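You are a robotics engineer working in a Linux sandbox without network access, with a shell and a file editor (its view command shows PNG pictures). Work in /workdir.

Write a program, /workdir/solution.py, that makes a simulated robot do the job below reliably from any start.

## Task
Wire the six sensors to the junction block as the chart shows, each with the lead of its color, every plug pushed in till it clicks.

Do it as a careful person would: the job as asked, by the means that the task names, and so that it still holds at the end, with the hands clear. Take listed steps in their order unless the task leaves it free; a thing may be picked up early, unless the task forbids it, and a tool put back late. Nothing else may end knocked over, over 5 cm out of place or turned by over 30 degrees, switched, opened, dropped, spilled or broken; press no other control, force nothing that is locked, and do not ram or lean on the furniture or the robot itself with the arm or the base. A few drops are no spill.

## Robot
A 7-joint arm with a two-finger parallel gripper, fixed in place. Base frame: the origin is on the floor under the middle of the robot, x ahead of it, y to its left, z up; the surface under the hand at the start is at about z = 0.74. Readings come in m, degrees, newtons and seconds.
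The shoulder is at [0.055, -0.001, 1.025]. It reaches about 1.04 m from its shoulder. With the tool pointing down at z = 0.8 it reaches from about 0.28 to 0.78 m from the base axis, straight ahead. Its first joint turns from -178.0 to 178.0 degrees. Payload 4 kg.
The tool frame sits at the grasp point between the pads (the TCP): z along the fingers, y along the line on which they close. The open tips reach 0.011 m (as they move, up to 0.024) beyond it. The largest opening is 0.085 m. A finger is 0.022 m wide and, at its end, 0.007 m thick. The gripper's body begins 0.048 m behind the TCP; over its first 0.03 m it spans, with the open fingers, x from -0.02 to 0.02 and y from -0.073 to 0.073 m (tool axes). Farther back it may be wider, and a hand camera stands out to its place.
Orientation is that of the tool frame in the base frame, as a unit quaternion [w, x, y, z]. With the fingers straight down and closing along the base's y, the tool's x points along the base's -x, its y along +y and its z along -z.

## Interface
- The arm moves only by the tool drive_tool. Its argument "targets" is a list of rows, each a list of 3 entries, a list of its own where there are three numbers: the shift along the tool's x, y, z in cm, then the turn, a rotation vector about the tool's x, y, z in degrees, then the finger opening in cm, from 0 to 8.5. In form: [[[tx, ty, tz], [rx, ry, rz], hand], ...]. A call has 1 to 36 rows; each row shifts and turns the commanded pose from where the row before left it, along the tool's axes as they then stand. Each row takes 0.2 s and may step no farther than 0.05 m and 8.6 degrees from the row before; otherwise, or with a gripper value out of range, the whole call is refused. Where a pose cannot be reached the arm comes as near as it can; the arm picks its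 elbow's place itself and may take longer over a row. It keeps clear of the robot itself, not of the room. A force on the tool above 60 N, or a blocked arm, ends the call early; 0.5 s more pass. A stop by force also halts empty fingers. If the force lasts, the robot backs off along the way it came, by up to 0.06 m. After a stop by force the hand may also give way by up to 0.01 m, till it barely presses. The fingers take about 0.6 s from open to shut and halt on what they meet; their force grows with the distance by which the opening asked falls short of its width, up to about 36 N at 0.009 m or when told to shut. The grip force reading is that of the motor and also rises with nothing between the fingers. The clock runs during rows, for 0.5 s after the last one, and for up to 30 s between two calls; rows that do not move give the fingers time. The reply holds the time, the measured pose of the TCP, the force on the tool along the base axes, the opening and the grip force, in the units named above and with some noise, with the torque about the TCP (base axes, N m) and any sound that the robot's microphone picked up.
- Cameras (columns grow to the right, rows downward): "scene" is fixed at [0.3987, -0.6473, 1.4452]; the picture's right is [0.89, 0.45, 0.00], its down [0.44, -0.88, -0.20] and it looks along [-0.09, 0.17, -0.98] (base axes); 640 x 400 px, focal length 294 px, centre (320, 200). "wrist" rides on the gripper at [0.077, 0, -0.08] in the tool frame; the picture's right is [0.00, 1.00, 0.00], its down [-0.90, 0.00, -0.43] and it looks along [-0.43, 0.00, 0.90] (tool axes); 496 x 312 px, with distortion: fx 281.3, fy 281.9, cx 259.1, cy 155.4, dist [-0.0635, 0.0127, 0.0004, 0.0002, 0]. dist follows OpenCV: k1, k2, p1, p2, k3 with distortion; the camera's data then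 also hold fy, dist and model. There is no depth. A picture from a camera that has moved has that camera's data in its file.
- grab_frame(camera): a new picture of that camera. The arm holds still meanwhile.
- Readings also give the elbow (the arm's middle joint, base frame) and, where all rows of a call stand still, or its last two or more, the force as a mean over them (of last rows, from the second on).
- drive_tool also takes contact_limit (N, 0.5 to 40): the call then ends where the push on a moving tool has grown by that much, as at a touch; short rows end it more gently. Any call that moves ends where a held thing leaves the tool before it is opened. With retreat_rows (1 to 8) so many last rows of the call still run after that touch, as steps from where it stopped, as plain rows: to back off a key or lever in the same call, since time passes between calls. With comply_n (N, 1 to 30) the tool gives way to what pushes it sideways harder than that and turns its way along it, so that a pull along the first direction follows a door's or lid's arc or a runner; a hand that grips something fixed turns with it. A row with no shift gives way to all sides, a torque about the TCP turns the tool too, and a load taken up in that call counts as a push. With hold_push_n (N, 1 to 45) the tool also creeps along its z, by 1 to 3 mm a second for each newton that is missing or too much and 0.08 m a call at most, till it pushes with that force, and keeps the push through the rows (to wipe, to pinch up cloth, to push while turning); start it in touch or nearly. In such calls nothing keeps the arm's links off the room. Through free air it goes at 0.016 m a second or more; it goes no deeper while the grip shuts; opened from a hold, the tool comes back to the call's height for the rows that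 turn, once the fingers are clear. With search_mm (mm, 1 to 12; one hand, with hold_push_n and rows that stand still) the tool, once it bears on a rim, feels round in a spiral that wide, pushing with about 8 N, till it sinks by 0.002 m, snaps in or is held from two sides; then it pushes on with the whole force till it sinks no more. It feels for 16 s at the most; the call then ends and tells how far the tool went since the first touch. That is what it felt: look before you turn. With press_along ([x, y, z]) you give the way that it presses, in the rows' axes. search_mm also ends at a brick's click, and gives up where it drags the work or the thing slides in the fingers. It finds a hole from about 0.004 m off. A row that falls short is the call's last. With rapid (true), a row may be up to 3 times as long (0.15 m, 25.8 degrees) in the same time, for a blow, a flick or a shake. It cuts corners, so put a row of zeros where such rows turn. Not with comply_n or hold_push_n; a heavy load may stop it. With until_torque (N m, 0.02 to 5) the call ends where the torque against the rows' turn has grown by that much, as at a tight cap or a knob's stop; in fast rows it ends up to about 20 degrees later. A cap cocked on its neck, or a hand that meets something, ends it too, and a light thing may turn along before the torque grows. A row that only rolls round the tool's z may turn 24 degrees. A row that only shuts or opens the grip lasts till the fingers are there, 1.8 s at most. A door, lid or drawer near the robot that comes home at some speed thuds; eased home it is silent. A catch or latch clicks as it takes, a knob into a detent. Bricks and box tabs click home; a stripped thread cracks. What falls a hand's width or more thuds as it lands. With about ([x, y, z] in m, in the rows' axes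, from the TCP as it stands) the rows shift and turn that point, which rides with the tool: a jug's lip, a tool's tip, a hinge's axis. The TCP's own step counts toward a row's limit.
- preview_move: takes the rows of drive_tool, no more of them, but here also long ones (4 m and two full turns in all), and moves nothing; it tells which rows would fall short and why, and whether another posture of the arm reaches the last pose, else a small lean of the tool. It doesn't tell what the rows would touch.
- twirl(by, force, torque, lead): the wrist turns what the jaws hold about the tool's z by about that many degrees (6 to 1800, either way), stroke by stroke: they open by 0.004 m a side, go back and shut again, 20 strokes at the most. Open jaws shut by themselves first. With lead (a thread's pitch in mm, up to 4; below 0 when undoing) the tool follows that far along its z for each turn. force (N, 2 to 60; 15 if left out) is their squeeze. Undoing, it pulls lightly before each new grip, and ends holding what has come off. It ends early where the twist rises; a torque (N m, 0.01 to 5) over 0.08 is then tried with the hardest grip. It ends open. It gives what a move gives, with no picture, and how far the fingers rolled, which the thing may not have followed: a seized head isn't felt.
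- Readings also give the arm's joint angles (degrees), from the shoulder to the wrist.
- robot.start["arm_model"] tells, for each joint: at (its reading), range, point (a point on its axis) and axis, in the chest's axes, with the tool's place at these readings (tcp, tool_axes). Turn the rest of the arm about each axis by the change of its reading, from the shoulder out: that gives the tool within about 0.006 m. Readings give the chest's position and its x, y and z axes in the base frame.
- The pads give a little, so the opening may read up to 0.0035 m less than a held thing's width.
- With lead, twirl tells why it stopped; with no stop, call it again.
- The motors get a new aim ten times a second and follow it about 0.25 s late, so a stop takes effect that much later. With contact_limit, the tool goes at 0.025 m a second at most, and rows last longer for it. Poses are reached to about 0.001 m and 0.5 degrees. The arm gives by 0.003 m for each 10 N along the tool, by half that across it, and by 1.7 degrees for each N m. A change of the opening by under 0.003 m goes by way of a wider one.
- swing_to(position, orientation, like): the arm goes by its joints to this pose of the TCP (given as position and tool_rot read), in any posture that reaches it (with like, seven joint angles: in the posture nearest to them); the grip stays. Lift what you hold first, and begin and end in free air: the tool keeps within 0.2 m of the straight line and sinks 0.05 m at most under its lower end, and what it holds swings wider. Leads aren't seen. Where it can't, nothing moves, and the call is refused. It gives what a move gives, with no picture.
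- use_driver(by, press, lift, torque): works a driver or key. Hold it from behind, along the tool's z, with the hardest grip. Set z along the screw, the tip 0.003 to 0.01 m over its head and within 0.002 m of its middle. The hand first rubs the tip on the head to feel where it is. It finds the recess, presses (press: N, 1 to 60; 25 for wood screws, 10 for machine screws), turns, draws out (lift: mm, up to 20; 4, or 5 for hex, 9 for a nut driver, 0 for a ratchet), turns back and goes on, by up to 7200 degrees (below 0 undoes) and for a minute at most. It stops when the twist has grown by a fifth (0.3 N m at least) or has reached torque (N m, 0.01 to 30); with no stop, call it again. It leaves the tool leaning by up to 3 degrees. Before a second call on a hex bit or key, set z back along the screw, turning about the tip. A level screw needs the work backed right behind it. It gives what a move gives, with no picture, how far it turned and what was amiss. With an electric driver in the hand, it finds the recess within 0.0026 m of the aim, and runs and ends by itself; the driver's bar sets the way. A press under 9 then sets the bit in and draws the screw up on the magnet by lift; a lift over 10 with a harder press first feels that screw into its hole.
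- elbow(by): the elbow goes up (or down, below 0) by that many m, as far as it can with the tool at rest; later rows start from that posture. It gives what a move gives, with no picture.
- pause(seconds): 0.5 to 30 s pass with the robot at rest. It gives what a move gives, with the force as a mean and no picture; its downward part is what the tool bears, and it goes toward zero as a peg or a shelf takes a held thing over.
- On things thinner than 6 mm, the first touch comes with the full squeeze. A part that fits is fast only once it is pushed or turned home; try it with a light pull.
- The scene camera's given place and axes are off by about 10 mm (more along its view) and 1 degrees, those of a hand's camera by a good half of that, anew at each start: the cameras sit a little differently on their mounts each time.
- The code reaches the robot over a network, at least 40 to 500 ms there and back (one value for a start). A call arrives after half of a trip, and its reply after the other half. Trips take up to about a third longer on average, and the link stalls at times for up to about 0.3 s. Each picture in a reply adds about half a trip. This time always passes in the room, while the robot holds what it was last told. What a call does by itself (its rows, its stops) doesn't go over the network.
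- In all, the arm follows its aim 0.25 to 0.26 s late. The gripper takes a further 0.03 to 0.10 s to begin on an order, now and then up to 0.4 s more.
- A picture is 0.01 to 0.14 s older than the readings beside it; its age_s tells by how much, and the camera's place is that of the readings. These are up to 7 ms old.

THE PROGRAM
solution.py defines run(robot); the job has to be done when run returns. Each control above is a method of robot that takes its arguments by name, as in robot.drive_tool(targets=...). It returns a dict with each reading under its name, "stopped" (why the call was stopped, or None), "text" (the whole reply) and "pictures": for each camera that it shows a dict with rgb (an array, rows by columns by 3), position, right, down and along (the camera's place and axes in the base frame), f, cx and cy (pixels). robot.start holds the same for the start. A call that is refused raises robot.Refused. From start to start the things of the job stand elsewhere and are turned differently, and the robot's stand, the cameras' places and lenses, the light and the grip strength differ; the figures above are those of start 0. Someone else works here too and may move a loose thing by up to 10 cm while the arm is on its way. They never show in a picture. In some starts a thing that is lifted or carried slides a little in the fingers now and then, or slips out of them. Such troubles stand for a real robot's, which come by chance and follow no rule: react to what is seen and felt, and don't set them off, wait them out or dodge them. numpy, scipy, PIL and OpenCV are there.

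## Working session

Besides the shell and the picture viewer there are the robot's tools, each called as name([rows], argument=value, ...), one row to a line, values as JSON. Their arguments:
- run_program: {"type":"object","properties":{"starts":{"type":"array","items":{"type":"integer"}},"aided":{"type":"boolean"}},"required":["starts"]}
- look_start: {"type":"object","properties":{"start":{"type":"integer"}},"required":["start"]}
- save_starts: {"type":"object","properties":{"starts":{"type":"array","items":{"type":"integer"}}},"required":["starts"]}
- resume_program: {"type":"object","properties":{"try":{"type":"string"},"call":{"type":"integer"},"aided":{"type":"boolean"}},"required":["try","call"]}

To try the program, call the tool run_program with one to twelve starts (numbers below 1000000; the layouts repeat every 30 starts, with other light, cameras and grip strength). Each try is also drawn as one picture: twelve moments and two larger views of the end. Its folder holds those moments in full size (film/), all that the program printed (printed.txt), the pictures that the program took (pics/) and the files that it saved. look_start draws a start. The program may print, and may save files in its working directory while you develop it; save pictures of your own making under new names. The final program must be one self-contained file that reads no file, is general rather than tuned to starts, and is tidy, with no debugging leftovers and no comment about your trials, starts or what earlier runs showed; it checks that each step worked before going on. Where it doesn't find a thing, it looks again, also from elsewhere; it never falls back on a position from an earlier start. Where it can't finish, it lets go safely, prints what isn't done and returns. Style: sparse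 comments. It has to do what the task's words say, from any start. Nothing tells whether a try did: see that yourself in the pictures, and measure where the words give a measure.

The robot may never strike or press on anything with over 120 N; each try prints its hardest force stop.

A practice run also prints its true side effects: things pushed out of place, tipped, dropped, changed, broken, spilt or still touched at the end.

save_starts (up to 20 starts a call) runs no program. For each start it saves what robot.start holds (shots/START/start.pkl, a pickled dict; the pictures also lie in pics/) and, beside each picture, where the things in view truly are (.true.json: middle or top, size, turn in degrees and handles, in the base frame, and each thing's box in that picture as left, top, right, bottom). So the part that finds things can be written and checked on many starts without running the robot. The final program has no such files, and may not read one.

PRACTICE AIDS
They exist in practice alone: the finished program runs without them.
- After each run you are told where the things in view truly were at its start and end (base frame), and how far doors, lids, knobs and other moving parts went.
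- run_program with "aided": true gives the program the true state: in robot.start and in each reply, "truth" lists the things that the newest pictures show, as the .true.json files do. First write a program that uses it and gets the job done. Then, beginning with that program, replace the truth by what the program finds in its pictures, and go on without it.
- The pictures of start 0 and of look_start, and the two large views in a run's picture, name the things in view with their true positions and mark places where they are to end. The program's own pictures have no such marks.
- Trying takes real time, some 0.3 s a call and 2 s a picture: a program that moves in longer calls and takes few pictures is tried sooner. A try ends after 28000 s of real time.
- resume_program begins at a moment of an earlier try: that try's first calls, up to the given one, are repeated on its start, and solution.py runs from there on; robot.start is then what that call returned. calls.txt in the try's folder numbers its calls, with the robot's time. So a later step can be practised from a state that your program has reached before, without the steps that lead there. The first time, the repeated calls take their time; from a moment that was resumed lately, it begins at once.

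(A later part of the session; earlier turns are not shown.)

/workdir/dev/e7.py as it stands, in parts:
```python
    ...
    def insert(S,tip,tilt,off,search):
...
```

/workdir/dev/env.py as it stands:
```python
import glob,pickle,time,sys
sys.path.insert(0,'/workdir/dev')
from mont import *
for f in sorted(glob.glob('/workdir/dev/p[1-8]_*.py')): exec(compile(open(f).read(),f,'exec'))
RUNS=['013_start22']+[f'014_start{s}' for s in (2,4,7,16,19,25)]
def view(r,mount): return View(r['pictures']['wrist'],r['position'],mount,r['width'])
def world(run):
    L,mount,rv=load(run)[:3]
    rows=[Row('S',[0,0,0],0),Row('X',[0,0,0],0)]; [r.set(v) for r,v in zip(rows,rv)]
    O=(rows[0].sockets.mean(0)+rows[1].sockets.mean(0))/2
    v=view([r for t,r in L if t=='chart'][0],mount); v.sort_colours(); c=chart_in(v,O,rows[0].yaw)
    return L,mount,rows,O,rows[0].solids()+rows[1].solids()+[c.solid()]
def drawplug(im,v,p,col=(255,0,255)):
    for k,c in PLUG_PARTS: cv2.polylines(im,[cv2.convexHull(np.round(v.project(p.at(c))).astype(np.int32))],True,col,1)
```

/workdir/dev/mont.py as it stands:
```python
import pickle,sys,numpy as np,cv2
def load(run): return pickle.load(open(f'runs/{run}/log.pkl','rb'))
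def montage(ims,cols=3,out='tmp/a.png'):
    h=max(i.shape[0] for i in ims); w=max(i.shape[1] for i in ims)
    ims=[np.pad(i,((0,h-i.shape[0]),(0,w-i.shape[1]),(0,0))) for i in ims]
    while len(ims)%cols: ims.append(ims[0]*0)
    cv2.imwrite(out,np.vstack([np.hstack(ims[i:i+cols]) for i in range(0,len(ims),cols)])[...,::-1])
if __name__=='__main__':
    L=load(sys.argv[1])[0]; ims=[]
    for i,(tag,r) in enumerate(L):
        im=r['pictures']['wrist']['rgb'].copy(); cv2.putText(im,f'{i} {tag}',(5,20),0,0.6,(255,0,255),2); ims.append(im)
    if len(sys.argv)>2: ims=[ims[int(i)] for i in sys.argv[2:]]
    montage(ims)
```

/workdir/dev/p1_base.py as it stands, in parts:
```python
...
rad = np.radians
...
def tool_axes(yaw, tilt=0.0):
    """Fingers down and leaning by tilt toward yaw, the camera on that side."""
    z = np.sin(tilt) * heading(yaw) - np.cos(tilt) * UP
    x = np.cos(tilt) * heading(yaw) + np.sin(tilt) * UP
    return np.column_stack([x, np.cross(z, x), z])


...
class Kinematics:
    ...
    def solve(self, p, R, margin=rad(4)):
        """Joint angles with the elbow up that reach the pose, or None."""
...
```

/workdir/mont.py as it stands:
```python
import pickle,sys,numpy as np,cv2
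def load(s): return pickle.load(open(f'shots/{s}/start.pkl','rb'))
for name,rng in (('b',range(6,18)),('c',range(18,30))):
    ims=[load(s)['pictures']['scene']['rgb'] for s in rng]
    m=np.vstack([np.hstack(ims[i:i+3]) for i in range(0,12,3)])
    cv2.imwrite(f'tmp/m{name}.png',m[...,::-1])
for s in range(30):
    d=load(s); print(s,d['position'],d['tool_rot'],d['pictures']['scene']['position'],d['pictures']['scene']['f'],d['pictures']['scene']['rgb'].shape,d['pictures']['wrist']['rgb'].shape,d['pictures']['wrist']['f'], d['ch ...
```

View /workdir/tmp/a.png

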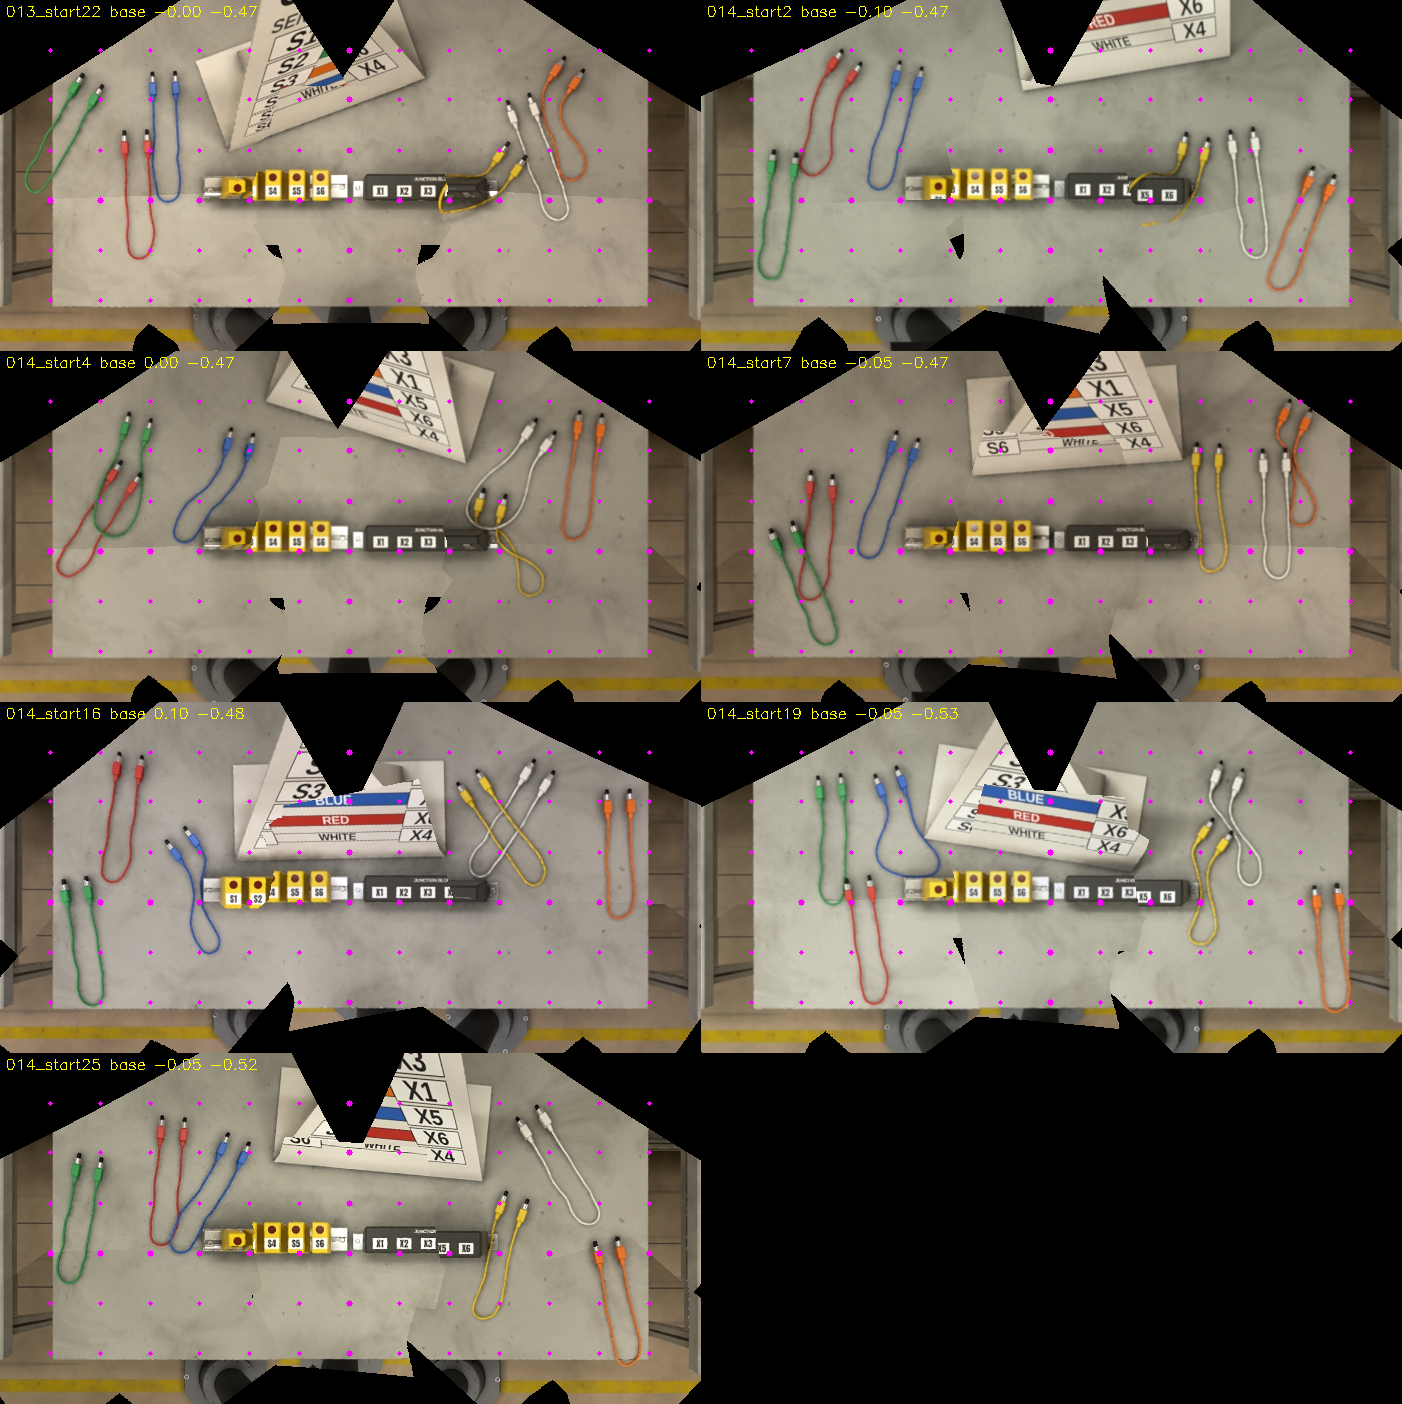

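```bash
cd /workdir; grep -h -B3 -A0 ' pushed' runs/018*/log.txt runs/019*/log.txt | grep -v -e '   view' -e '^--' | cut -c1-230 | head -60; grep -il 'click\|snap' runs/0*/printed.txt
```

```text
 631.1  refit c[-0.1, 0.5, 21.3] pitch22.2 yaw-0.2 0.0149
 642.2      drive {'hold_push_n': 20, 'search_mm': 6} stop=stopped in row 3: it sank and bears again, or is held from two sides; the commanded pose is now the measured one heard=snap F=[-7.47, -0.41, 0.4] w=0.0149 j= [0.0086, 0.0,
 645.3      drive {'contact_limit': np.float64(5.419908053387818)} stop=stopped in row 6: the force on the tool changed by as much as was asked; the commanded pose now lies on the row's line, as far along as the tool got heard=Non
 645.3  pushed True ['snap'] off [0.2 1.9 1. ]
 939.5  refit c[-1.6, -0.0, 23.6] pitch3.7 yaw-0.0 0.0147
 955.1      drive {'hold_push_n': 20, 'search_mm': 6} stop=stopped in row 3: it sank and bears again, or is held from two sides; the commanded pose is now the measured one heard=None F=[-8.42, 0.09, 1.16] w=0.0147 j= [0.0081, 0.00
 957.5      drive {'hold_push_n': 30} stop=None heard=snap F=[-21.51, -0.49, 3.37] w=0.0147 j= 
 962.5  pushed True ['snap'] off [-0.2  2.6 -5.8]
1745.0  refit c[-5.6, 0.2, 23.6] pitch23.7 yaw-0.1 0.0147
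1771.9      drive {'hold_push_n': 20, 'search_mm': 6} stop=None heard=None F=[-8.01, 0.23, 0.07] w=0.0147 j= [0.0, -0.0063, -0.0006]
1773.1  pushed False [] off [  6.4 -12.4  -2.1]
1780.3  refit c[-2.6, 0.5, 23.9] pitch4.5 yaw-0.2 0.0147
1795.1      drive {'hold_push_n': 20, 'search_mm': 6} stop=stopped in row 3: it sank and bears again, or is held from two sides; the commanded pose is now the measured one heard=snap F=[-8.41, 0.14, 1.09] w=0.0147 j= [0.0121, -0.0
1798.3      drive {'contact_limit': np.float64(5.579885057666807)} stop=stopped in row 6: the force on the tool changed by as much as was asked; the commanded pose now lies on the row's line, as far along as the tool got heard=Non
1798.3  pushed True ['snap'] off [ 0.2  0.6 -2. ]
 167.9  refit c[-0.6, -0.1, 19.2] pitch-0.7 yaw-0.3 0.0145
 179.4      drive {'hold_push_n': 20, 'search_mm': 6} stop=stopped in row 3: it sank and bears again, or is held from two sides; the commanded pose is now the measured one heard=snap F=[-7.0, -0.29, 2.44] w=0.0145 j= [0.008, 0.000
 182.6      drive {'contact_limit': np.float64(6.180052627951217)} stop=stopped in row 8: the force on the tool changed by as much as was asked; the commanded pose now lies on the row's line, as far along as the tool got heard=Non
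 182.6  pushed True ['snap'] off [-0.3  0.2  1.5]
 246.0  refit c[-2.4, 0.1, 24.6] pitch23.4 yaw-0.0 0.0153
 261.6      drive {'hold_push_n': 20, 'search_mm': 6} stop=stopped in row 3: it sank and bears again, or is held from two sides; the commanded pose is now the measured one heard=None F=[-8.97, 0.55, 1.72] w=0.0149 j= [0.007, 0.001
 263.9      drive {'hold_push_n': 30} stop=None heard=None F=[-23.82, 2.45, 13.47] w=0.0149 j= 
 268.5  pushed True [] off [-1.7  0.3  4.9]
 348.6  refit c[-0.5, -0.0, 19.9] pitch10.2 yaw-0.0 0.0148
 360.0      drive {'hold_push_n': 20, 'search_mm': 6} stop=stopped in row 3: it sank and bears again, or is held from two sides; the commanded pose is now the measured one heard=snap F=[-7.14, 0.94, 2.12] w=0.0148 j= [0.0082, -0.0
 363.3      drive {'contact_limit': np.float64(5.720046388652866)} stop=stopped in row 8: the force on the tool changed by as much as was asked; the commanded pose now lies on the row's line, as far along as the tool got heard=Non
 363.3  pushed True ['snap'] off [0.3 0.6 1.5]
 197.4  refit c[-1.0, 0.4, 18.7] pitch0.3 yaw-0.4 0.015
 210.3      drive {'hold_push_n': 20, 'search_mm': 6} stop=stopped in row 3: it sank and bears again, or is held from two sides; the commanded pose is now the measured one heard=snap F=[-8.57, -0.64, 2.48] w=0.015 j= [0.0078, 0.00
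 213.8      drive {'contact_limit': np.float64(5.250011888977367)} stop=stopped in row 7: the force on the tool changed by as much as was asked; the commanded pose now lies on the row's line, as far along as the tool got heard=Non
 213.8  pushed True ['snap'] off [-0.2  0.7  1.6]
 179.6  refit c[-0.9, 0.1, 19.1] pitch-0.5 yaw-0.1 0.0148
 189.1      drive {'hold_push_n': 20, 'search_mm': 6} stop=stopped in row 3: it sank and bears again, or is held from two sides; the commanded pose is now the measured one heard=snap F=[-5.34, -4.85, 1.58] w=0.0148 j= [0.0051, 0.0
 192.4      drive {'contact_limit': np.float64(5.240408025390405)} stop=stopped in row 7: the force on the tool changed by as much as was asked; the commanded pose now lies on the row's line, as far along as the tool got heard=Non
 192.4  pushed True ['snap'] off [0.4 1.2 1.2]
 176.6  refit c[-0.8, -0.1, 18.9] pitch-0.3 yaw-0.4 0.015
 188.0      drive {'hold_push_n': 20, 'search_mm': 6} stop=stopped in row 3: it sank and bears again, or is held from two sides; the commanded pose is now the measured one heard=snap F=[-6.96, 0.73, 1.7] w=0.015 j= [0.0079, -0.000
 191.0      drive {'contact_limit': np.float64(6.17998159939023)} stop=stopped in row 6: the force on the tool changed by as much as was asked; the commanded pose now lies on the row's line, as far along as the tool got heard=None
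 191.0  pushed True ['snap'] off [-0.2  0.2  0.8]
runs/008_start0/printed.txt
runs/010_start0/printed.txt
runs/011_start0/printed.txt
runs/016_start0/printed.txt
```

```bash
cd /workdir; for r in 018_start2 019_start16 019_start2 019_start25 019_start7; do echo == $r; grep -e ' take' -e ' took' -e ' refit' -e ' pushed' -e 'TROUBLE' -e ' sight ' runs/$r/log.txt | grep -v view | cut -c1-150; done
```

```text
== 018_start2
 129.3  sight blue[-0.312, 0.243, 0.007] y-16 p0 b0.90 n0.84
 129.3  take blue[-0.312, 0.243, 0.007] y-16 p0 b0.90 n0.84 flip1 tilt0 roll0 op0.026 cost0.0 direct
 137.3  took 0.0147 c[-0.2, 0.0, 18.8] pitch-0.0 yaw0.0 off [0.4 0.2 0. ]
 195.3 !! TROUBLE in refit_held the plug does not sit well in the fingers | None | w 0.0147 [-0.129, -0.062, 0.128] 
 250.6 !! TROUBLE in travel the arm did not get there | None | w 0.0254 [-0.373, 0.109, 0.207] low a turn about the tool's z of: [90.0, -250.0]
 290.2  sight white[0.361, 0.105, 0.007] y7 p0 b0.91 n0.89
 290.2  take white[0.361, 0.105, 0.007] y7 p0 b0.91 n0.89 flip1 tilt0 roll0 op0.026 cost0.0 direct
 299.7  took 0.0152 c[-0.7, -0.0, 18.1] pitch-0.0 yaw0.0 off [ 0.8 -0.1 -0.5]
 350.2 !! TROUBLE in refit_held the plug does not sit well in the fingers | None | w 0.0148 [0.169, -0.067, 0.13] 
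 407.3 !! TROUBLE in travel the arm did not get there | None | w 0.0256 [-0.317, 0.179, 0.193] low a turn about the tool's z of: [80.0, -260.0]
 449.0  sight yellow[0.306, 0.091, 0.007] y-14 p0 b0.96 n0.85
 449.0  take yellow[0.306, 0.091, 0.007] y-14 p0 b0.96 n0.85 flip1 tilt0 roll0 op0.026 cost0.0 direct
 457.2  took 0.0152 c[-0.1, -0.0, 18.8] pitch0.1 yaw-0.0 off [ 0.1 -0.4  0.5]
 510.7 !! TROUBLE in refit_held the plug does not sit well in the fingers | None | w 0.015 [0.089, -0.067, 0.13] 
 567.3  sight orange[0.522, 0.057, 0.007] y-23 p0 b0.95 n0.84
 567.3  take orange[0.522, 0.057, 0.007] y-23 p0 b0.95 n0.84 flip1 tilt20 roll0 op0.026 cost0.7 direct
 576.9  took 0.0149 c[-0.6, 0.0, 21.5] pitch20.0 yaw-0.0 off [-0.3  0.3  0.1]
 631.1  refit c[-0.1, 0.5, 21.3] pitch22.2 yaw-0.2 0.0149
 645.3  pushed True ['snap'] off [0.2 1.9 1. ]
 664.6  sight orange[0.412, -0.116, 0.007] y-83 p0 b0.95 n0.86
 664.6  take orange[0.412, -0.116, 0.007] y-83 p0 b0.95 n0.86 flip1 tilt0 roll0 op0.026 cost0.0 direct
 673.8  took 0.0151 c[0.5, 0.0, 19.3] pitch0.1 yaw0.0 off [ 0.7  0.4 -0.3]
 706.6 !! TROUBLE in refit_held the plug does not sit well in the fingers | None | w 0.0147 [-0.17, -0.065, 0.129] 
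 771.0  sight orange[-0.162, 0.163, 0.007] y25 p0 b0.93 n0.83
 771.0  take orange[-0.162, 0.163, 0.007] y25 p0 b0.93 n0.83 flip1 tilt0 roll0 op0.026 cost0.0 direct
 780.7  took 0.015 c[-0.2, 0.0, 19.3] pitch0.0 yaw0.0 off [0.1 0.4 0.8]
 812.6 !! TROUBLE in refit_held the plug does not sit well in the fingers | None | w 0.015 [-0.171, -0.064, 0.128] 
 904.1  sight orange[-0.162, -0.122, 0.007] y75 p0 b0.97 n0.72
 904.1  take orange[-0.162, -0.122, 0.007] y75 p0 b0.97 n0.72 flip1 tilt0 roll0 op0.026 cost0.0 direct
 912.2  took 0.0149 c[1.2, 0.0, 22.8] pitch-0.2 yaw-0.0 off [-0.3 -1.1 -0.1]
 939.5  refit c[-1.6, -0.0, 23.6] pitch3.7 yaw-0.0 0.0147
 962.5  pushed True ['snap'] off [-0.2  2.6 -5.8]
 982.8  sight blue[-0.312, -0.128, 0.007] y100 p0 b0.93 n0.82
 982.8  take blue[-0.312, -0.128, 0.007] y100 p0 b0.93 n0.82 flip1 tilt0 roll0 op0.026 cost0.0 direct
 992.3  took 0.0145 c[-0.5, -0.0, 18.8] pitch-0.2 yaw0.0 off [0.  0.6 0.2]
1016.8 !! TROUBLE in carry the lead caught or slipped | None | w 0.0149 [-0.39, -0.081, 0.5] allow a turn about the tool's z of: [110.0, -240.0]
1020.0 !! TROUBLE in carry the lead caught or slipped | None | w 0.0149 [-0.389, -0.046, 0.455] allow a turn about the tool's z of: [110.0, -250.0]
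1068.1 !! TROUBLE in travel the arm did not get there | None | w 0.0255 [-0.37, 0.114, 0.221] allow a turn about the tool's z of: [100.0, -250.0]
1098.8  sight yellow[0.24, -0.088, 0.007] y-60 p0 b0.96 n0.84
1098.8  take yellow[0.24, -0.088, 0.007] y-60 p0 b0.96 n0.84 flip1 tilt0 roll0 op0.026 cost0.0 direct
1108.1  took 0.0152 c[-0.4, -0.0, 17.7] pitch-0.1 yaw-0.0 off [-0.  -0.3 -0.7]
1158.7 !! TROUBLE in refit_held the plug does not sit well in the fingers | None | w 0.0148 [0.087, -0.064, 0.13] 
1218.6  sight white[0.587, -0.058, 0.007] y-88 p0 b0.89 n0.91
1218.6  take white[0.587, -0.058, 0.007] y-88 p0 b0.89 n0.91 flip1 tilt10 roll0 op0.026 cost0.3 direct
1229.0  took 0.0154 c[0.0, 0.0, 19.9] pitch9.8 yaw-0.0 off [0.1 0.2 0.2]
1279.2 !! TROUBLE in refit_held the plug does not sit well in the fingers | None | w 0.0151 [0.169, -0.07, 0.131] 
1336.5 !! TROUBLE in travel the arm did not get there | None | w 0.0256 [-0.317, 0.181, 0.196]  allow a turn about the tool's z of: [80.0, -260.0]
1372.1  sight blue[-0.309, -0.04, 0.007] y-5 p0 b0.88 n0.86
1372.1  take blue[-0.309, -0.04, 0.007] y-5 p0 b0.88 n0.86 flip1 tilt0 roll0 op0.026 cost0.0 direct
1382.2  took 0.0154 c[0.6, 0.0, 22.4] pitch0.2 yaw0.0 off [-0.5  0.7 -0.4]
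1405.4 !! TROUBLE in carry the lead caught or slipped | None | w 0.0149 [-0.387, -0.074, 0.501] allow a turn about the tool's z of: [110.0, -240.0]
1409.3 !! TROUBLE in carry the lead caught or slipped | None | w 0.0149 [-0.387, -0.029, 0.438] allow a turn about the tool's z of: [110.0, -250.0]
1459.1 !! TROUBLE in travel the arm did not get there | None | w 0.0257 [-0.317, 0.181, 0.195]  allow a turn about the tool's z of: [80.0, -260.0]
1493.0 !! TROUBLE in travel the arm did not get there | None | w 0.0263 [-0.391, 0.055, 0.207] allow a turn about the tool's z of: [150.0, -190.0]
1524.0 !! TROUBLE in travel the arm did not get there | None | w 0.0254 [-0.373, 0.109, 0.208]  allow a turn about the tool's z of: [90.0, -250.0]
1555.5 !! TROUBLE in travel the arm did not get there | None | w 0.0261 [-0.32, 0.17, 0.202]  allow a turn about the tool's z of: [80.0, -260.0]
1590.0 !! TROUBLE in travel the arm did not get there | None | w 0.0262 [-0.393, 0.047, 0.219] allow a turn about the tool's z of: [150.0, -190.0]
1623.6 !! TROUBLE in travel the arm did not get there | None | w 0.0265 [-0.37, 0.113, 0.211] allow a turn about the tool's z of: [100.0, -250.0]
1654.5 !! TROUBLE in travel the arm did not get there | None | w 0.0263 [-0.318, 0.177, 0.19]  allow a turn about the tool's z of: [80.0, -260.0]
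1688.6  sight yellow[0.337, -0.149, 0.007] y-82 p0 b0.96 n0.83
1688.6  take yellow[0.337, -0.149, 0.007] y-82 p0 b0.96 n0.83 flip1 tilt0 roll0 op0.026 cost0.0 direct
1696.7  took 0.0148 c[-0.5, 0.0, 22.5] pitch-0.2 yaw-0.0 off [ 0.3 -0.6 -0.4]
1745.0  refit c[-5.6, 0.2, 23.6] pitch23.7 yaw-0.1 0.0147
1773.1  pushed False [] off [  6.4 -12.4  -2.1]
1780.3  refit c[-2.6, 0.5, 23.9] pitch4.5 yaw-0.2 0.0147
1798.3  pushed True ['snap'] off [ 0.2  0.6 -2. ]
1818.4 !! TROUBLE in sight the plug is not where it was | None | w 0.0262 [0.237, -0.071, 0.12] 
1852.5 !! TROUBLE in sight the plug is not where it was | None | w 0.0264 [0.237, -0.069, 0.121] 
1888.1 !! TROUBLE in sight the plug is not where it was | None | w 0.0255 [0.236, -0.068, 0.119] 
1923.3  sight white[0.472, -0.084, 0.007] y-74 p0 b0.87 n0.95 crowded
1923.3  take white[0.472, -0.084, 0.007] y-74 p0 b0.87 n0.95 crowded flip1 tilt10 roll16 op0.026 cost3.0 direct
1933.9  took 0.0158 c[-2.2, -0.0, 30.2] pitch10.1 yaw-0.0 off [-0.4  0.1 -0.4]
1950.5 !! TROUBLE in carry the lead caught or slipped | stopped in row 24: the held thing left the tool; the commanded pose is now the measured one | 
1989.2  sight white[0.41, -0.015, 0.007] y-29 p0 b0.90 n0.87
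1989.2  take white[0.41, -0.015, 0.007] y-29 p0 b0.90 n0.87 flip1 tilt0 roll0 op0.026 cost0.0 direct
1997.2  took 0.015 c[0.5, -0.0, 18.7] pitch-0.1 yaw0.0 off [-0.4 -0.1  0.7]
2043.7 !! TROUBLE in refit_held the plug does not sit well in the fingers | None | w 0.015 [0.168, -0.067, 0.13] 
2103.2 !! TROUBLE in travel the arm did not get there | None | w 0.026 [-0.393, 0.053, 0.213] allow a turn about the tool's z of: [150.0, -190.0]
2135.7 !! TROUBLE in travel the arm did not get there | None | w 0.0253 [-0.37, 0.114, 0.218] allow a turn about the tool's z of: [100.0, -250.0]
2166.8 !! TROUBLE in travel the arm did not get there | None | w 0.0264 [-0.319, 0.174, 0.198]  allow a turn about the tool's z of: [80.0, -260.0]
2202.2  sight white[0.388, -0.102, 0.007] y-83 p0 b0.88 n0.90 crowded
2202.2  take white[0.388, -0.102, 0.007] y-83 p0 b0.88 n0.90 crowded flip1 tilt0 roll0 op0.026 cost0.8 direct
2210.3  took 0.0154 c[-0.3, 0.0, 23.1] pitch0.1 yaw-0.0 off [ 0.9 -0.1  0.1]
2256.5 !! TROUBLE in refit_held the plug does not sit well in the fingers | None | w 0.0149 [0.169, -0.064, 0.134] 
2316.2  sight white[0.366, -0.1, 0.007] y-94 p0 b0.88 n0.91 crowded
2316.2  take white[0.366, -0.1, 0.007] y-94 p0 b0.88 n0.91 crowded flip1 tilt0 roll0 op0.026 cost0.0 direct
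2324.5  took 0.0152 c[-0.5, 0.0, 23.9] pitch-0.3 yaw-0.0 off [ 0.  -0.7  1.1]
2370.5 !! TROUBLE in refit_held the plug does not sit well in the fingers | None | w 0.0152 [0.171, -0.065, 0.133] 
2429.8 !! TROUBLE in travel the arm did not get there | None | w 0.0257 [-0.392, 0.052, 0.216] allow a turn about the tool's z of: [150.0, -200.0]
2460.8  sight white[0.363, -0.1, 0.007] y-102 p0 b0.89 n0.92 crowded
2460.8  take white[0.363, -0.1, 0.007] y-102 p0 b0.89 n0.92 crowded flip1 tilt0 roll0 op0.026 cost0.0 direct
2469.2  took 0.0153 c[0.0, -0.0, 24.1] pitch0.2 yaw-0.0 off [0.1 0.1 1.3]
2515.2 !! TROUBLE in refit_held the plug does not sit well in the fingers | None | w 0.0146 [0.169, -0.063, 0.135] 
2575.1 !! TROUBLE in travel the arm did not get there | None | w 0.0256 [-0.373, 0.112, 0.204] allow a turn about the tool's z of: [100.0, -250.0]
2610.4 !! TROUBLE in sight the plug is not where it was | None | w 0.0264 [0.298, -0.263, 0.123] 
2650.0 !! TROUBLE in travel the arm did not get there | None | w 0.0263 [-0.325, 0.175, 0.155]  allow a turn about the tool's z of: [80.0, -270.0]
2682.9 !! TROUBLE in travel the arm did not get there | None | w 0.026 [-0.392, 0.051, 0.231] allow a turn about the tool's z of: [150.0, -190.0]
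2715.3  sight white[0.36, -0.099, 0.007] y-95 p0 b0.88 n0.88
2715.3  take white[0.36, -0.099, 0.007] y-95 p0 b0.88 n0.88 flip1 tilt0 roll0 op0.026 cost0.0 direct
2724.6  took 0.0152 c[0.2, -0.0, 18.9] pitch0.0 yaw-0.0 off [-0.7  0.1  0.4]
2771.2 !! TROUBLE in refit_held the plug does not sit well in the fingers | None | w 0.0149 [0.168, -0.065, 0.129] 
2829.7 !! TROUBLE in travel the arm did not get there | None | w 0.0259 [-0.371, 0.111, 0.218] allow a turn about the tool's z of: [100.0, -250.0]
2861.0 !! TROUBLE in travel the arm did not get there | None | w 0.0258 [-0.319, 0.176, 0.191]  allow a turn about the tool's z of: [80.0, -260.0]
2893.8 !! TROUBLE in travel the arm did not get there | None | w 0.0264 [-0.393, 0.049, 0.223] allow a turn about the tool's z of: [150.0, -190.0]
2925.8  sight white[0.387, -0.048, 0.007] y-30 p0 b0.87 n0.82
2925.8  take white[0.387, -0.048, 0.007] y-30 p0 b0.87 n0.82 flip1 tilt0 roll0 op0.026 cost0.0 direct
2933.9  took 0.0152 c[0.5, -0.0, 23.0] pitch-0.2 yaw-0.0 off [-0.5 -0.3  0.1]
2979.9 !! TROUBLE in refit_held the plug does not sit well in the fingers | None | w 0.015 [0.169, -0.065, 0.135] 
3037.6 !! TROUBLE in travel the arm did not get there | None | w 0.0255 [-0.369, 0.116, 0.205] allow a turn about the tool's z of: [100.0, -250.0]
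3069.1 !! TROUBLE in travel the arm did not get there | None | w 0.0262 [-0.319, 0.177, 0.199]  allow a turn about the tool's z of: [80.0, -260.0]
3102.9 !! TROUBLE in sight the plug is not where it was | None | w 0.0265 [0.237, -0.07, 0.12] 
3138.8 !! TROUBLE in travel the arm did not get there | None | w 0.0256 [-0.372, 0.109, 0.207]  allow a turn about the tool's z of: [90.0, -250.0]
3169.3 !! TROUBLE in sight the plug is not where it was | None | w 0.0258 [0.236, -0.068, 0.119] 
3204.2 !! TROUBLE in sight the plug is not where it was | None | w 0.0261 [0.235, -0.07, 0.117] 
== 019_start16
 124.7  sight blue[-0.348, 0.096, 0.007] y36 p0 b0.93 n0.85
 124.7  take blue[-0.348, 0.096, 0.007] y36 p0 b0.93 n0.85 flip1 tilt0 roll0 op0.026 cost0.0 direct
 132.5  took 0.0145 c[-0.3, 0.0, 18.4] pitch0.4 yaw0.0 off [0.2 0.2 0. ]
 167.9  refit c[-0.6, -0.1, 19.2] pitch-0.7 yaw-0.3 0.0145
 182.6  pushed True ['snap'] off [-0.3  0.2  1.5]
 206.2  sight blue[-0.265, 0.113, 0.007] y-21 p0 b0.93 n0.77
 206.2  take blue[-0.265, 0.113, 0.007] y-21 p0 b0.93 n0.77 flip1 tilt20 roll-9 op0.026 cost2.2 direct
 212.6  took 0.0153 c[-2.4, 0.0, 24.7] pitch20.0 yaw0.0 off [0.4 0.6 0.7]
 246.0  refit c[-2.4, 0.1, 24.6] pitch23.4 yaw-0.0 0.0153
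 268.5  pushed True [] off [-1.7  0.3  4.9]
 304.8  sight orange[0.513, 0.189, 0.007] y2 p0 b0.95 n0.86
 304.8  take orange[0.513, 0.189, 0.007] y2 p0 b0.95 n0.86 flip1 tilt10 roll0 op0.026 cost0.3 direct
 311.6  took 0.0153 c[-0.6, -0.0, 19.6] pitch10.1 yaw0.0 off [ 0.4 -0.8  0.1]
 348.6  refit c[-0.5, -0.0, 19.9] pitch10.2 yaw-0.0 0.0148
 363.3  pushed True ['snap'] off [0.3 0.6 1.5]
 389.4  sight orange[0.306, -0.026, 0.007] y-44 p0 b0.94 n0.87
 389.4  take orange[0.306, -0.026, 0.007] y-44 p0 b0.94 n0.87 flip1 tilt0 roll0 op0.026 cost0.6 direct
 394.2 !! TROUBLE in close_on something is in the fingers' way | None | w 0.0256 [0.306, -0.025, 0.132] 
== 019_start2
 150.8  sight blue[-0.312, 0.243, 0.007] y-16 p0 b0.90 n0.86
 150.8  take blue[-0.312, 0.243, 0.007] y-16 p0 b0.90 n0.86 flip1 tilt0 roll0 op0.026 cost0.0 direct
 159.2  took 0.015 c[-0.7, -0.0, 18.9] pitch-0.0 yaw-0.0 off [ 0.4 -0.6  0.2]
 197.4  refit c[-1.0, 0.4, 18.7] pitch0.3 yaw-0.4 0.015
 213.8  pushed True ['snap'] off [-0.2  0.7  1.6]
 229.7  sight blue[-0.307, 0.011, 0.007] y31 p0 b0.91 n0.84
 229.7  take blue[-0.307, 0.011, 0.007] y31 p0 b0.91 n0.84 flip1 tilt0 roll-16 op0.026 cost2.6 direct
 239.4 !! TROUBLE in close_on something is in the fingers' way | None | w 0.0256 [-0.336, -0.006, 0.119] 
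 277.7  sight blue[-0.307, 0.012, 0.007] y31 p0 b0.91 n0.82
 277.7  take blue[-0.307, 0.012, 0.007] y31 p0 b0.91 n0.82 flip1 tilt0 roll-16 op0.026 cost2.6 direct
 284.6 !! TROUBLE in close_on something is in the fingers' way | None | w 0.0262 [-0.334, -0.004, 0.12] 
 324.3  sight blue[-0.308, 0.011, 0.007] y31 p0 b0.92 n0.86
 324.3  take blue[-0.308, 0.011, 0.007] y31 p0 b0.92 n0.86 flip1 tilt0 roll-16 op0.026 cost2.6 direct
 331.3 !! TROUBLE in close_on something is in the fingers' way | None | w 0.0256 [-0.335, -0.006, 0.119] 
 370.2  sight blue[-0.308, 0.011, 0.007] y31 p0 b0.91 n0.83
 370.2  take blue[-0.308, 0.011, 0.007] y31 p0 b0.91 n0.83 flip1 tilt0 roll-16 op0.026 cost2.6 direct
 377.5 !! TROUBLE in close_on something is in the fingers' way | None | w 0.0265 [-0.333, -0.003, 0.122] 
== 019_start25
 135.5  sight yellow[0.343, 0.075, 0.007] y-21 p0 b0.95 n0.85
 135.5  take yellow[0.343, 0.075, 0.007] y-21 p0 b0.95 n0.85 flip1 tilt0 roll0 op0.026 cost0.0 direct
 143.0  took 0.015 c[-0.7, -0.0, 18.6] pitch0.1 yaw0.0 off [ 0.8 -0.4  0. ]
 179.6  refit c[-0.9, 0.1, 19.1] pitch-0.5 yaw-0.1 0.0148
 192.4  pushed True ['snap'] off [0.4 1.2 1.2]
 219.8  sight yellow[0.296, 0.049, 0.007] y-19 p0 b0.90 n0.83
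 219.8 !! TROUBLE in wire the plug is hemmed in | None | w 0.0255 [0.319, 0.065, 0.117] 
 269.4  sight yellow[0.296, 0.049, 0.007] y-20 p0 b0.91 n0.83
 269.4 !! TROUBLE in wire the plug is hemmed in | None | w 0.0212 [0.331, 0.058, 0.117] 
 319.6  sight yellow[0.296, 0.049, 0.007] y-20 p0 b0.92 n0.81
 319.6 !! TROUBLE in wire the plug is hemmed in | None | w 0.0206 [0.331, 0.057, 0.116] 
 369.2  sight yellow[0.296, 0.049, 0.007] y-20 p0 b0.92 n0.80
 369.2 !! TROUBLE in wire the plug is hemmed in | None | w 0.0214 [0.332, 0.057, 0.116] 
== 019_start7
 131.1  sight blue[-0.321, 0.207, 0.007] y-19 p0 b0.92 n0.87
 131.1  take blue[-0.321, 0.207, 0.007] y-19 p0 b0.92 n0.87 flip1 tilt0 roll0 op0.026 cost0.0 direct
 139.9  took 0.015 c[-0.2, -0.0, 18.7] pitch-0.0 yaw0.0 off [ 0.1 -0.3  0.1]
 176.6  refit c[-0.8, -0.1, 18.9] pitch-0.3 yaw-0.4 0.015
 191.0  pushed True ['snap'] off [-0.2  0.2  0.8]
 215.4  sight blue[-0.315, 0.008, 0.007] y32 p0 b0.92 n0.85
 215.4  take blue[-0.315, 0.008, 0.007] y32 p0 b0.92 n0.85 flip1 tilt0 roll-16 op0.026 cost2.5 direct
 225.1 !! TROUBLE in close_on the fingers missed | None | w 0.026 [-0.341, -0.009, 0.114] 
 267.0  sight blue[-0.307, 0.013, 0.007] y27 p0 b0.90 n0.87
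 267.0  take blue[-0.307, 0.013, 0.007] y27 p0 b0.90 n0.87 flip1 tilt0 roll-16 op0.026 cost2.6 direct
 273.4 !! TROUBLE in close_on something is in the fingers' way | None | w 0.0266 [-0.333, -0.003, 0.118] 
 316.3  sight blue[-0.307, 0.013, 0.007] y27 p0 b0.91 n0.86
 316.3  take blue[-0.307, 0.013, 0.007] y27 p0 b0.91 n0.86 flip1 tilt0 roll-16 op0.026 cost2.6 direct
 322.9 !! TROUBLE in close_on something is in the fingers' way | None | w 0.0263 [-0.336, -0.001, 0.119] 
 365.1  sight blue[-0.307, 0.013, 0.007] y27 p0 b0.91 n0.87
 365.1  take blue[-0.307, 0.013, 0.007] y27 p0 b0.91 n0.87 flip1 tilt0 roll-16 op0.026 cost2.6 direct
 371.9 !! TROUBLE in close_on something is in the fingers' way | None | w 0.0266 [-0.336, -0.003, 0.12] 
```

```bash
cd /workdir; grep -n -i 'pull' dev/e[5-9].py | cut -c1-200 | head; grep -i 'pull' runs/008_start0/printed.txt runs/01[016]_start0/printed.txt | cut -c1-220 | head -20
```

```text
dev/e7.py:33:        a.shift(-0.02*d,step=0.002,contact_limit=-(a.force@d)+5); say('pull')
runs/010_start0/printed.txt:   pull 29.6 [ -0.6 -18.6   1.5] F [-0.4 -0.4  0.2]  
runs/010_start0/printed.txt:   pull 76.0 [-3.7  3.5 -6.5] F [ 0.4 -0.4 -0.2] {'stops so far': '1, the hardest at 64 N'} stopped in row 3: the force on the tool changed by as much a
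runs/010_start0/printed.txt:   pull 104.2 [  2.1 -19.5   2.5] F [0.4 0.4 0.5] {'stops so far': '1, the hardest at 64 N'} 
runs/010_start0/printed.txt:   pull 137.8 [-0.  11.1  1.2] F [ 0.7  0.3 -0.3] {'stops so far': '1, the hardest at 64 N'} stopped in row 4: the force on the tool changed by as much a
runs/011_start0/printed.txt:   pull 29.3 [ 0.6 11.   1.7] F [ 0.2 -0.2 -0.5]  stopped in row 4: the force on the tool changed by as much a
runs/011_start0/printed.txt:   pull 77.4 [-8.  -2.2  0.8] F [ 0.8 -0.   0.5] {'stops so far': '4, the hardest at 82 N'} 
runs/011_start0/printed.txt:   pull 105.7 [ 0.4 11.6  1.6] F [-0.2  0.1 -0.1] {'stops so far': '4, the hardest at 82 N'} stopped in row 4: the force on the tool changed by as much a
runs/011_start0/printed.txt:   pull 134.9 [ 0.  11.7  1.7] F [ 0.4 -0.3  0.6] {'stops so far': '4, the hardest at 82 N'} stopped in row 4: the force on the tool changed by as much a
```

```bash
cd /workdir; grep -h '   hang' runs/019*/log.txt | cut -c1-170 | head -12; cat runs/021_start*/printed.txt | grep twin | cut -c1-110; python3 - <<'E'
import sys; sys.path.insert(0,'dev')
from env import *
K=Kinematics(pickle.load(open('shots/0/start.pkl','rb')))
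for r in (0.42,0.47,0.52):
  for z in (1.0,1.15,1.3):
    print(r,z,[(l,(lambda q: None if q is None else int(np.degrees(q[1])))(K.solve(np.array([r,0,z]),tool_axes(0,rad(l))))) for l in (-20,0,20,40)])
E
```

```text
 157.3    hang [-0.4, 0.01, 0.53] [([-0.4, 0.027, 0.521], 134), ([-0.414, -0.032, 0.069], 20)]
 161.2    hang [-0.4, 0.01, 0.359] [([-0.399, 0.027, 0.35], 134), ([-0.416, -0.031, 0.013], 72)]
 166.9    hang [-0.131, -0.065, 0.128] [([-0.131, -0.059, 0.11], 90), ([-0.274, 0.119, 0.008], 90)]
 337.0    hang [0.399, 0.011, 0.531] [([0.399, 0.031, 0.523], 134), ([0.409, -0.016, 0.065], 3)]
 340.9    hang [0.4, 0.009, 0.358] [([0.401, 0.029, 0.351], 134), ([0.393, -0.046, 0.013], 72)]
 347.5    hang [0.049, -0.066, 0.129] [([0.049, -0.058, 0.109], 90), ([0.312, -0.045, 0.01], 90)]
 185.9    hang [-0.402, 0.01, 0.532] [([-0.402, 0.028, 0.522], 135), ([-0.403, -0.036, 0.061], 0)]
 190.1    hang [-0.4, 0.009, 0.359] [([-0.399, 0.026, 0.35], 134), ([-0.393, -0.038, 0.013], 72)]
 196.1    hang [-0.13, -0.064, 0.128] [([-0.13, -0.059, 0.109], 90), ([-0.311, 0.018, 0.007], 90)]
 167.7    hang [0.399, 0.009, 0.53] [([0.401, -0.029, 0.063], 7), ([0.399, 0.026, 0.521], 135)]
 171.9    hang [0.401, 0.01, 0.36] [([0.406, -0.049, 0.013], 72), ([0.401, 0.026, 0.35], 134)]
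 178.2    hang [0.09, -0.065, 0.128] [([0.299, 0.057, 0.009], 90), ([0.091, -0.059, 0.11], 90)]
twin outward A (0.35 -0.00 45) (0.42 0.03 37) (0.32 -0.02 -10)
twin outward B (0.37 0.03 39) (0.41 -0.03 35) (0.48 -0.02 32)
twin outward C (0.39 -0.06 57) (0.41 -0.07 46) (0.54 -0.01 43)
twin inward  A (0.33 0.09 -158) (0.33 0.06 60) (0.44 0.02 -60)
twin inward  B (0.34 0.03 -145) (0.38 -0.01 -61) (0.43 0.04 -106)
twin inward  C (0.34 0.05 -139) (0.40 0.00 -55) (0.37 0.03 -69)
twin outward A ? ? ?
twin outward B ? ? ?
twin outward C ? ? ?
twin inward  A ? ? ?
twin inward  B (0.32 0.06 -156) (0.29 0.12 175) (0.29 0.08 156)
twin inward  C (0.36 -0.10 -21) (0.41 -0.02 -48) (0.34 0.07 -169)
twin inward  A (0.23 -0.03 38) (0.45 -0.06 -136) (0.47 -0.04 -159)
twin inward  B (0.46 -0.02 6) (0.30 0.07 161) (0.53 -0.03 -132)
twin inward  C (0.45 -0.04 -127) (0.42 -0.08 33) (0.49 -0.10 32)
twin outward A (0.37 0.13 103) (0.51 -0.00 153) (0.47 0.02 24)
twin outward B (0.40 0.02 48) (0.49 0.03 54) (0.51 0.04 38)
twin outward C (0.15 -0.21 90) (0.41 -0.03 37) (0.49 -0.04 34)
0.42 1.0 [(-20, 24), (0, 10), (20, -2), (40, -11)]
0.42 1.15 [(-20, None), (0, 6), (20, -8), (40, -21)]
0.42 1.3 [(-20, None), (0, None), (20, -3), (40, -18)]
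0.47 1.0 [(-20, 30), (0, 16), (20, 4), (40, -3)]
0.47 1.15 [(-20, None), (0, 13), (20, -1), (40, -13)]
0.47 1.3 [(-20, None), (0, None), (20, 3), (40, -11)]
0.52 1.0 [(-20, 37), (0, 22), (20, 10), (40, 3)]
0.52 1.15 [(-20, None), (0, 20), (20, 5), (40, -6)]
0.52 1.3 [(-20, None), (0, None), (20, 10), (40, -5)]
```

```bash
cd /workdir; python3 - <<'E'
import sys; sys.path.insert(0,'dev')
from env import *
K=Kinematics(pickle.load(open('shots/0/start.pkl','rb')))
for r in (0.37,0.40,0.44):
  for z in (0.8,0.87,0.94):
    print(r,z,[(l,(lambda q: None if q is None else np.degrees(q[[1,3]]).astype(int).tolist())(K.solve(np.array([r,0,z]),tool_axes(0,rad(l))))) for l in (-10,0,10,20,30)])
E
grep '   view' runs/019_start16/log.txt | cut -c1-110 | head -32
```

```text
0.37 0.8 [(-10, [31, 121]), (0, [26, 130]), (10, [24, 140]), (20, None), (30, None)]
0.37 0.87 [(-10, [22, 117]), (0, [16, 126]), (10, [11, 135]), (20, None), (30, None)]
0.37 0.94 [(-10, [15, 111]), (0, [8, 119]), (10, [1, 127]), (20, [-3, 136]), (30, None)]
0.4 0.8 [(-10, [33, 115]), (0, [28, 125]), (10, [26, 135]), (20, None), (30, None)]
0.4 0.87 [(-10, [25, 111]), (0, [19, 120]), (10, [14, 130]), (20, [11, 139]), (30, None)]
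0.4 0.94 [(-10, [18, 105]), (0, [11, 114]), (10, [5, 123]), (20, [0, 132]), (30, [-2, 141])]
0.44 0.8 [(-10, [36, 107]), (0, [31, 118]), (10, [28, 128]), (20, [28, 137]), (30, None)]
0.44 0.87 [(-10, [29, 104]), (0, [23, 113]), (10, [18, 123]), (20, [15, 133]), (30, None)]
0.44 0.94 [(-10, [23, 98]), (0, [16, 107]), (10, [10, 117]), (20, [5, 126]), (30, [2, 136])]
  10.7    view 0 find_rail/prepare/work [2, -5, 2, 81, 0, 79, 0]
  19.8    view 1 view_chart/prepare [52, -17, 11, 124, 52, 43, -70]
  24.8    view 2 measure_rows/prepare [55, 13, 9, 115, 27, 37, -66]
  29.3    view 3 measure_rows/prepare [11, -1, 22, 132, -12, 25, 21]
  36.7    view 4 measure_rows/prepare [3, 16, 3, 120, 14, 32, 135]
  40.6    view 5 measure_rows/prepare [30, 24, -10, 107, 22, 39, 125]
  53.0    view 6 measure_rows/prepare [65, 32, 58, 109, -50, 52, -106]
  57.1    view 7 measure_rows/prepare [36, 27, 69, 121, -52, 50, -94]
  77.5    view 8 view_chart/prepare [50, -18, 11, 124, 51, 42, -68]
  84.2    view 9 scan/work [42, 32, 0, 67, 2, 56, -5]
  87.4    view 10 scan/work [55, 14, -2, 95, 4, 46, -9]
  91.2    view 11 scan/work [16, -17, 0, 125, 2, 47, -4]
  95.7    view 12 scan/work [-41, -6, 2, 117, -5, 44, 11]
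  98.7    view 13 scan/work [-31, 17, -2, 91, -1, 47, 4]
 113.6    view 14 view_chart/wire [48, -18, 10, 124, 50, 42, -67]
 122.2    view 15 sight/wire [49, 66, -1, 24, 1, 90, -14]
 124.7    view 16 sight/wire [41, 62, -2, 39, 2, 79, -6]
 167.9    view 17 refit_held/plug_in [39, 27, 8, 107, -5, 45, -29]
 189.9    view 18 scan/wire [53, 15, -2, 94, 4, 47, -9]
 196.3    view 19 view_chart/wire [48, -18, 9, 124, 50, 42, -67]
 203.6    view 20 sight/wire [50, 41, 10, 82, 18, 58, -74]
 206.2    view 21 sight/wire [52, 55, 9, 58, 16, 69, -74]
 246.0    view 22 refit_held/plug_in [-8, 14, 20, 136, -49, 18, 72]
 283.8    view 23 scan/wire [43, 32, 1, 67, 1, 56, -4]
 286.9    view 24 scan/wire [55, 14, -1, 95, 4, 46, -9]
 300.8    view 25 sight/wire [-24, 50, 15, 61, -19, 64, 43]
 304.8    view 26 sight/wire [-34, 61, 14, 42, -20, 71, 48]
 348.6    view 27 refit_held/plug_in [3, 16, -7, 129, 8, 25, -17]
 371.0    view 28 scan/wire [-42, -5, 1, 116, -5, 44, 11]
 378.2    view 29 view_chart/wire [48, -18, 10, 124, 50, 42, -67]
 387.0    view 30 sight/wire [-40, 26, 1, 105, -1, 49, -1]
 389.4    view 31 sight/wire [-27, 31, 1, 103, -1, 46, -15]
```

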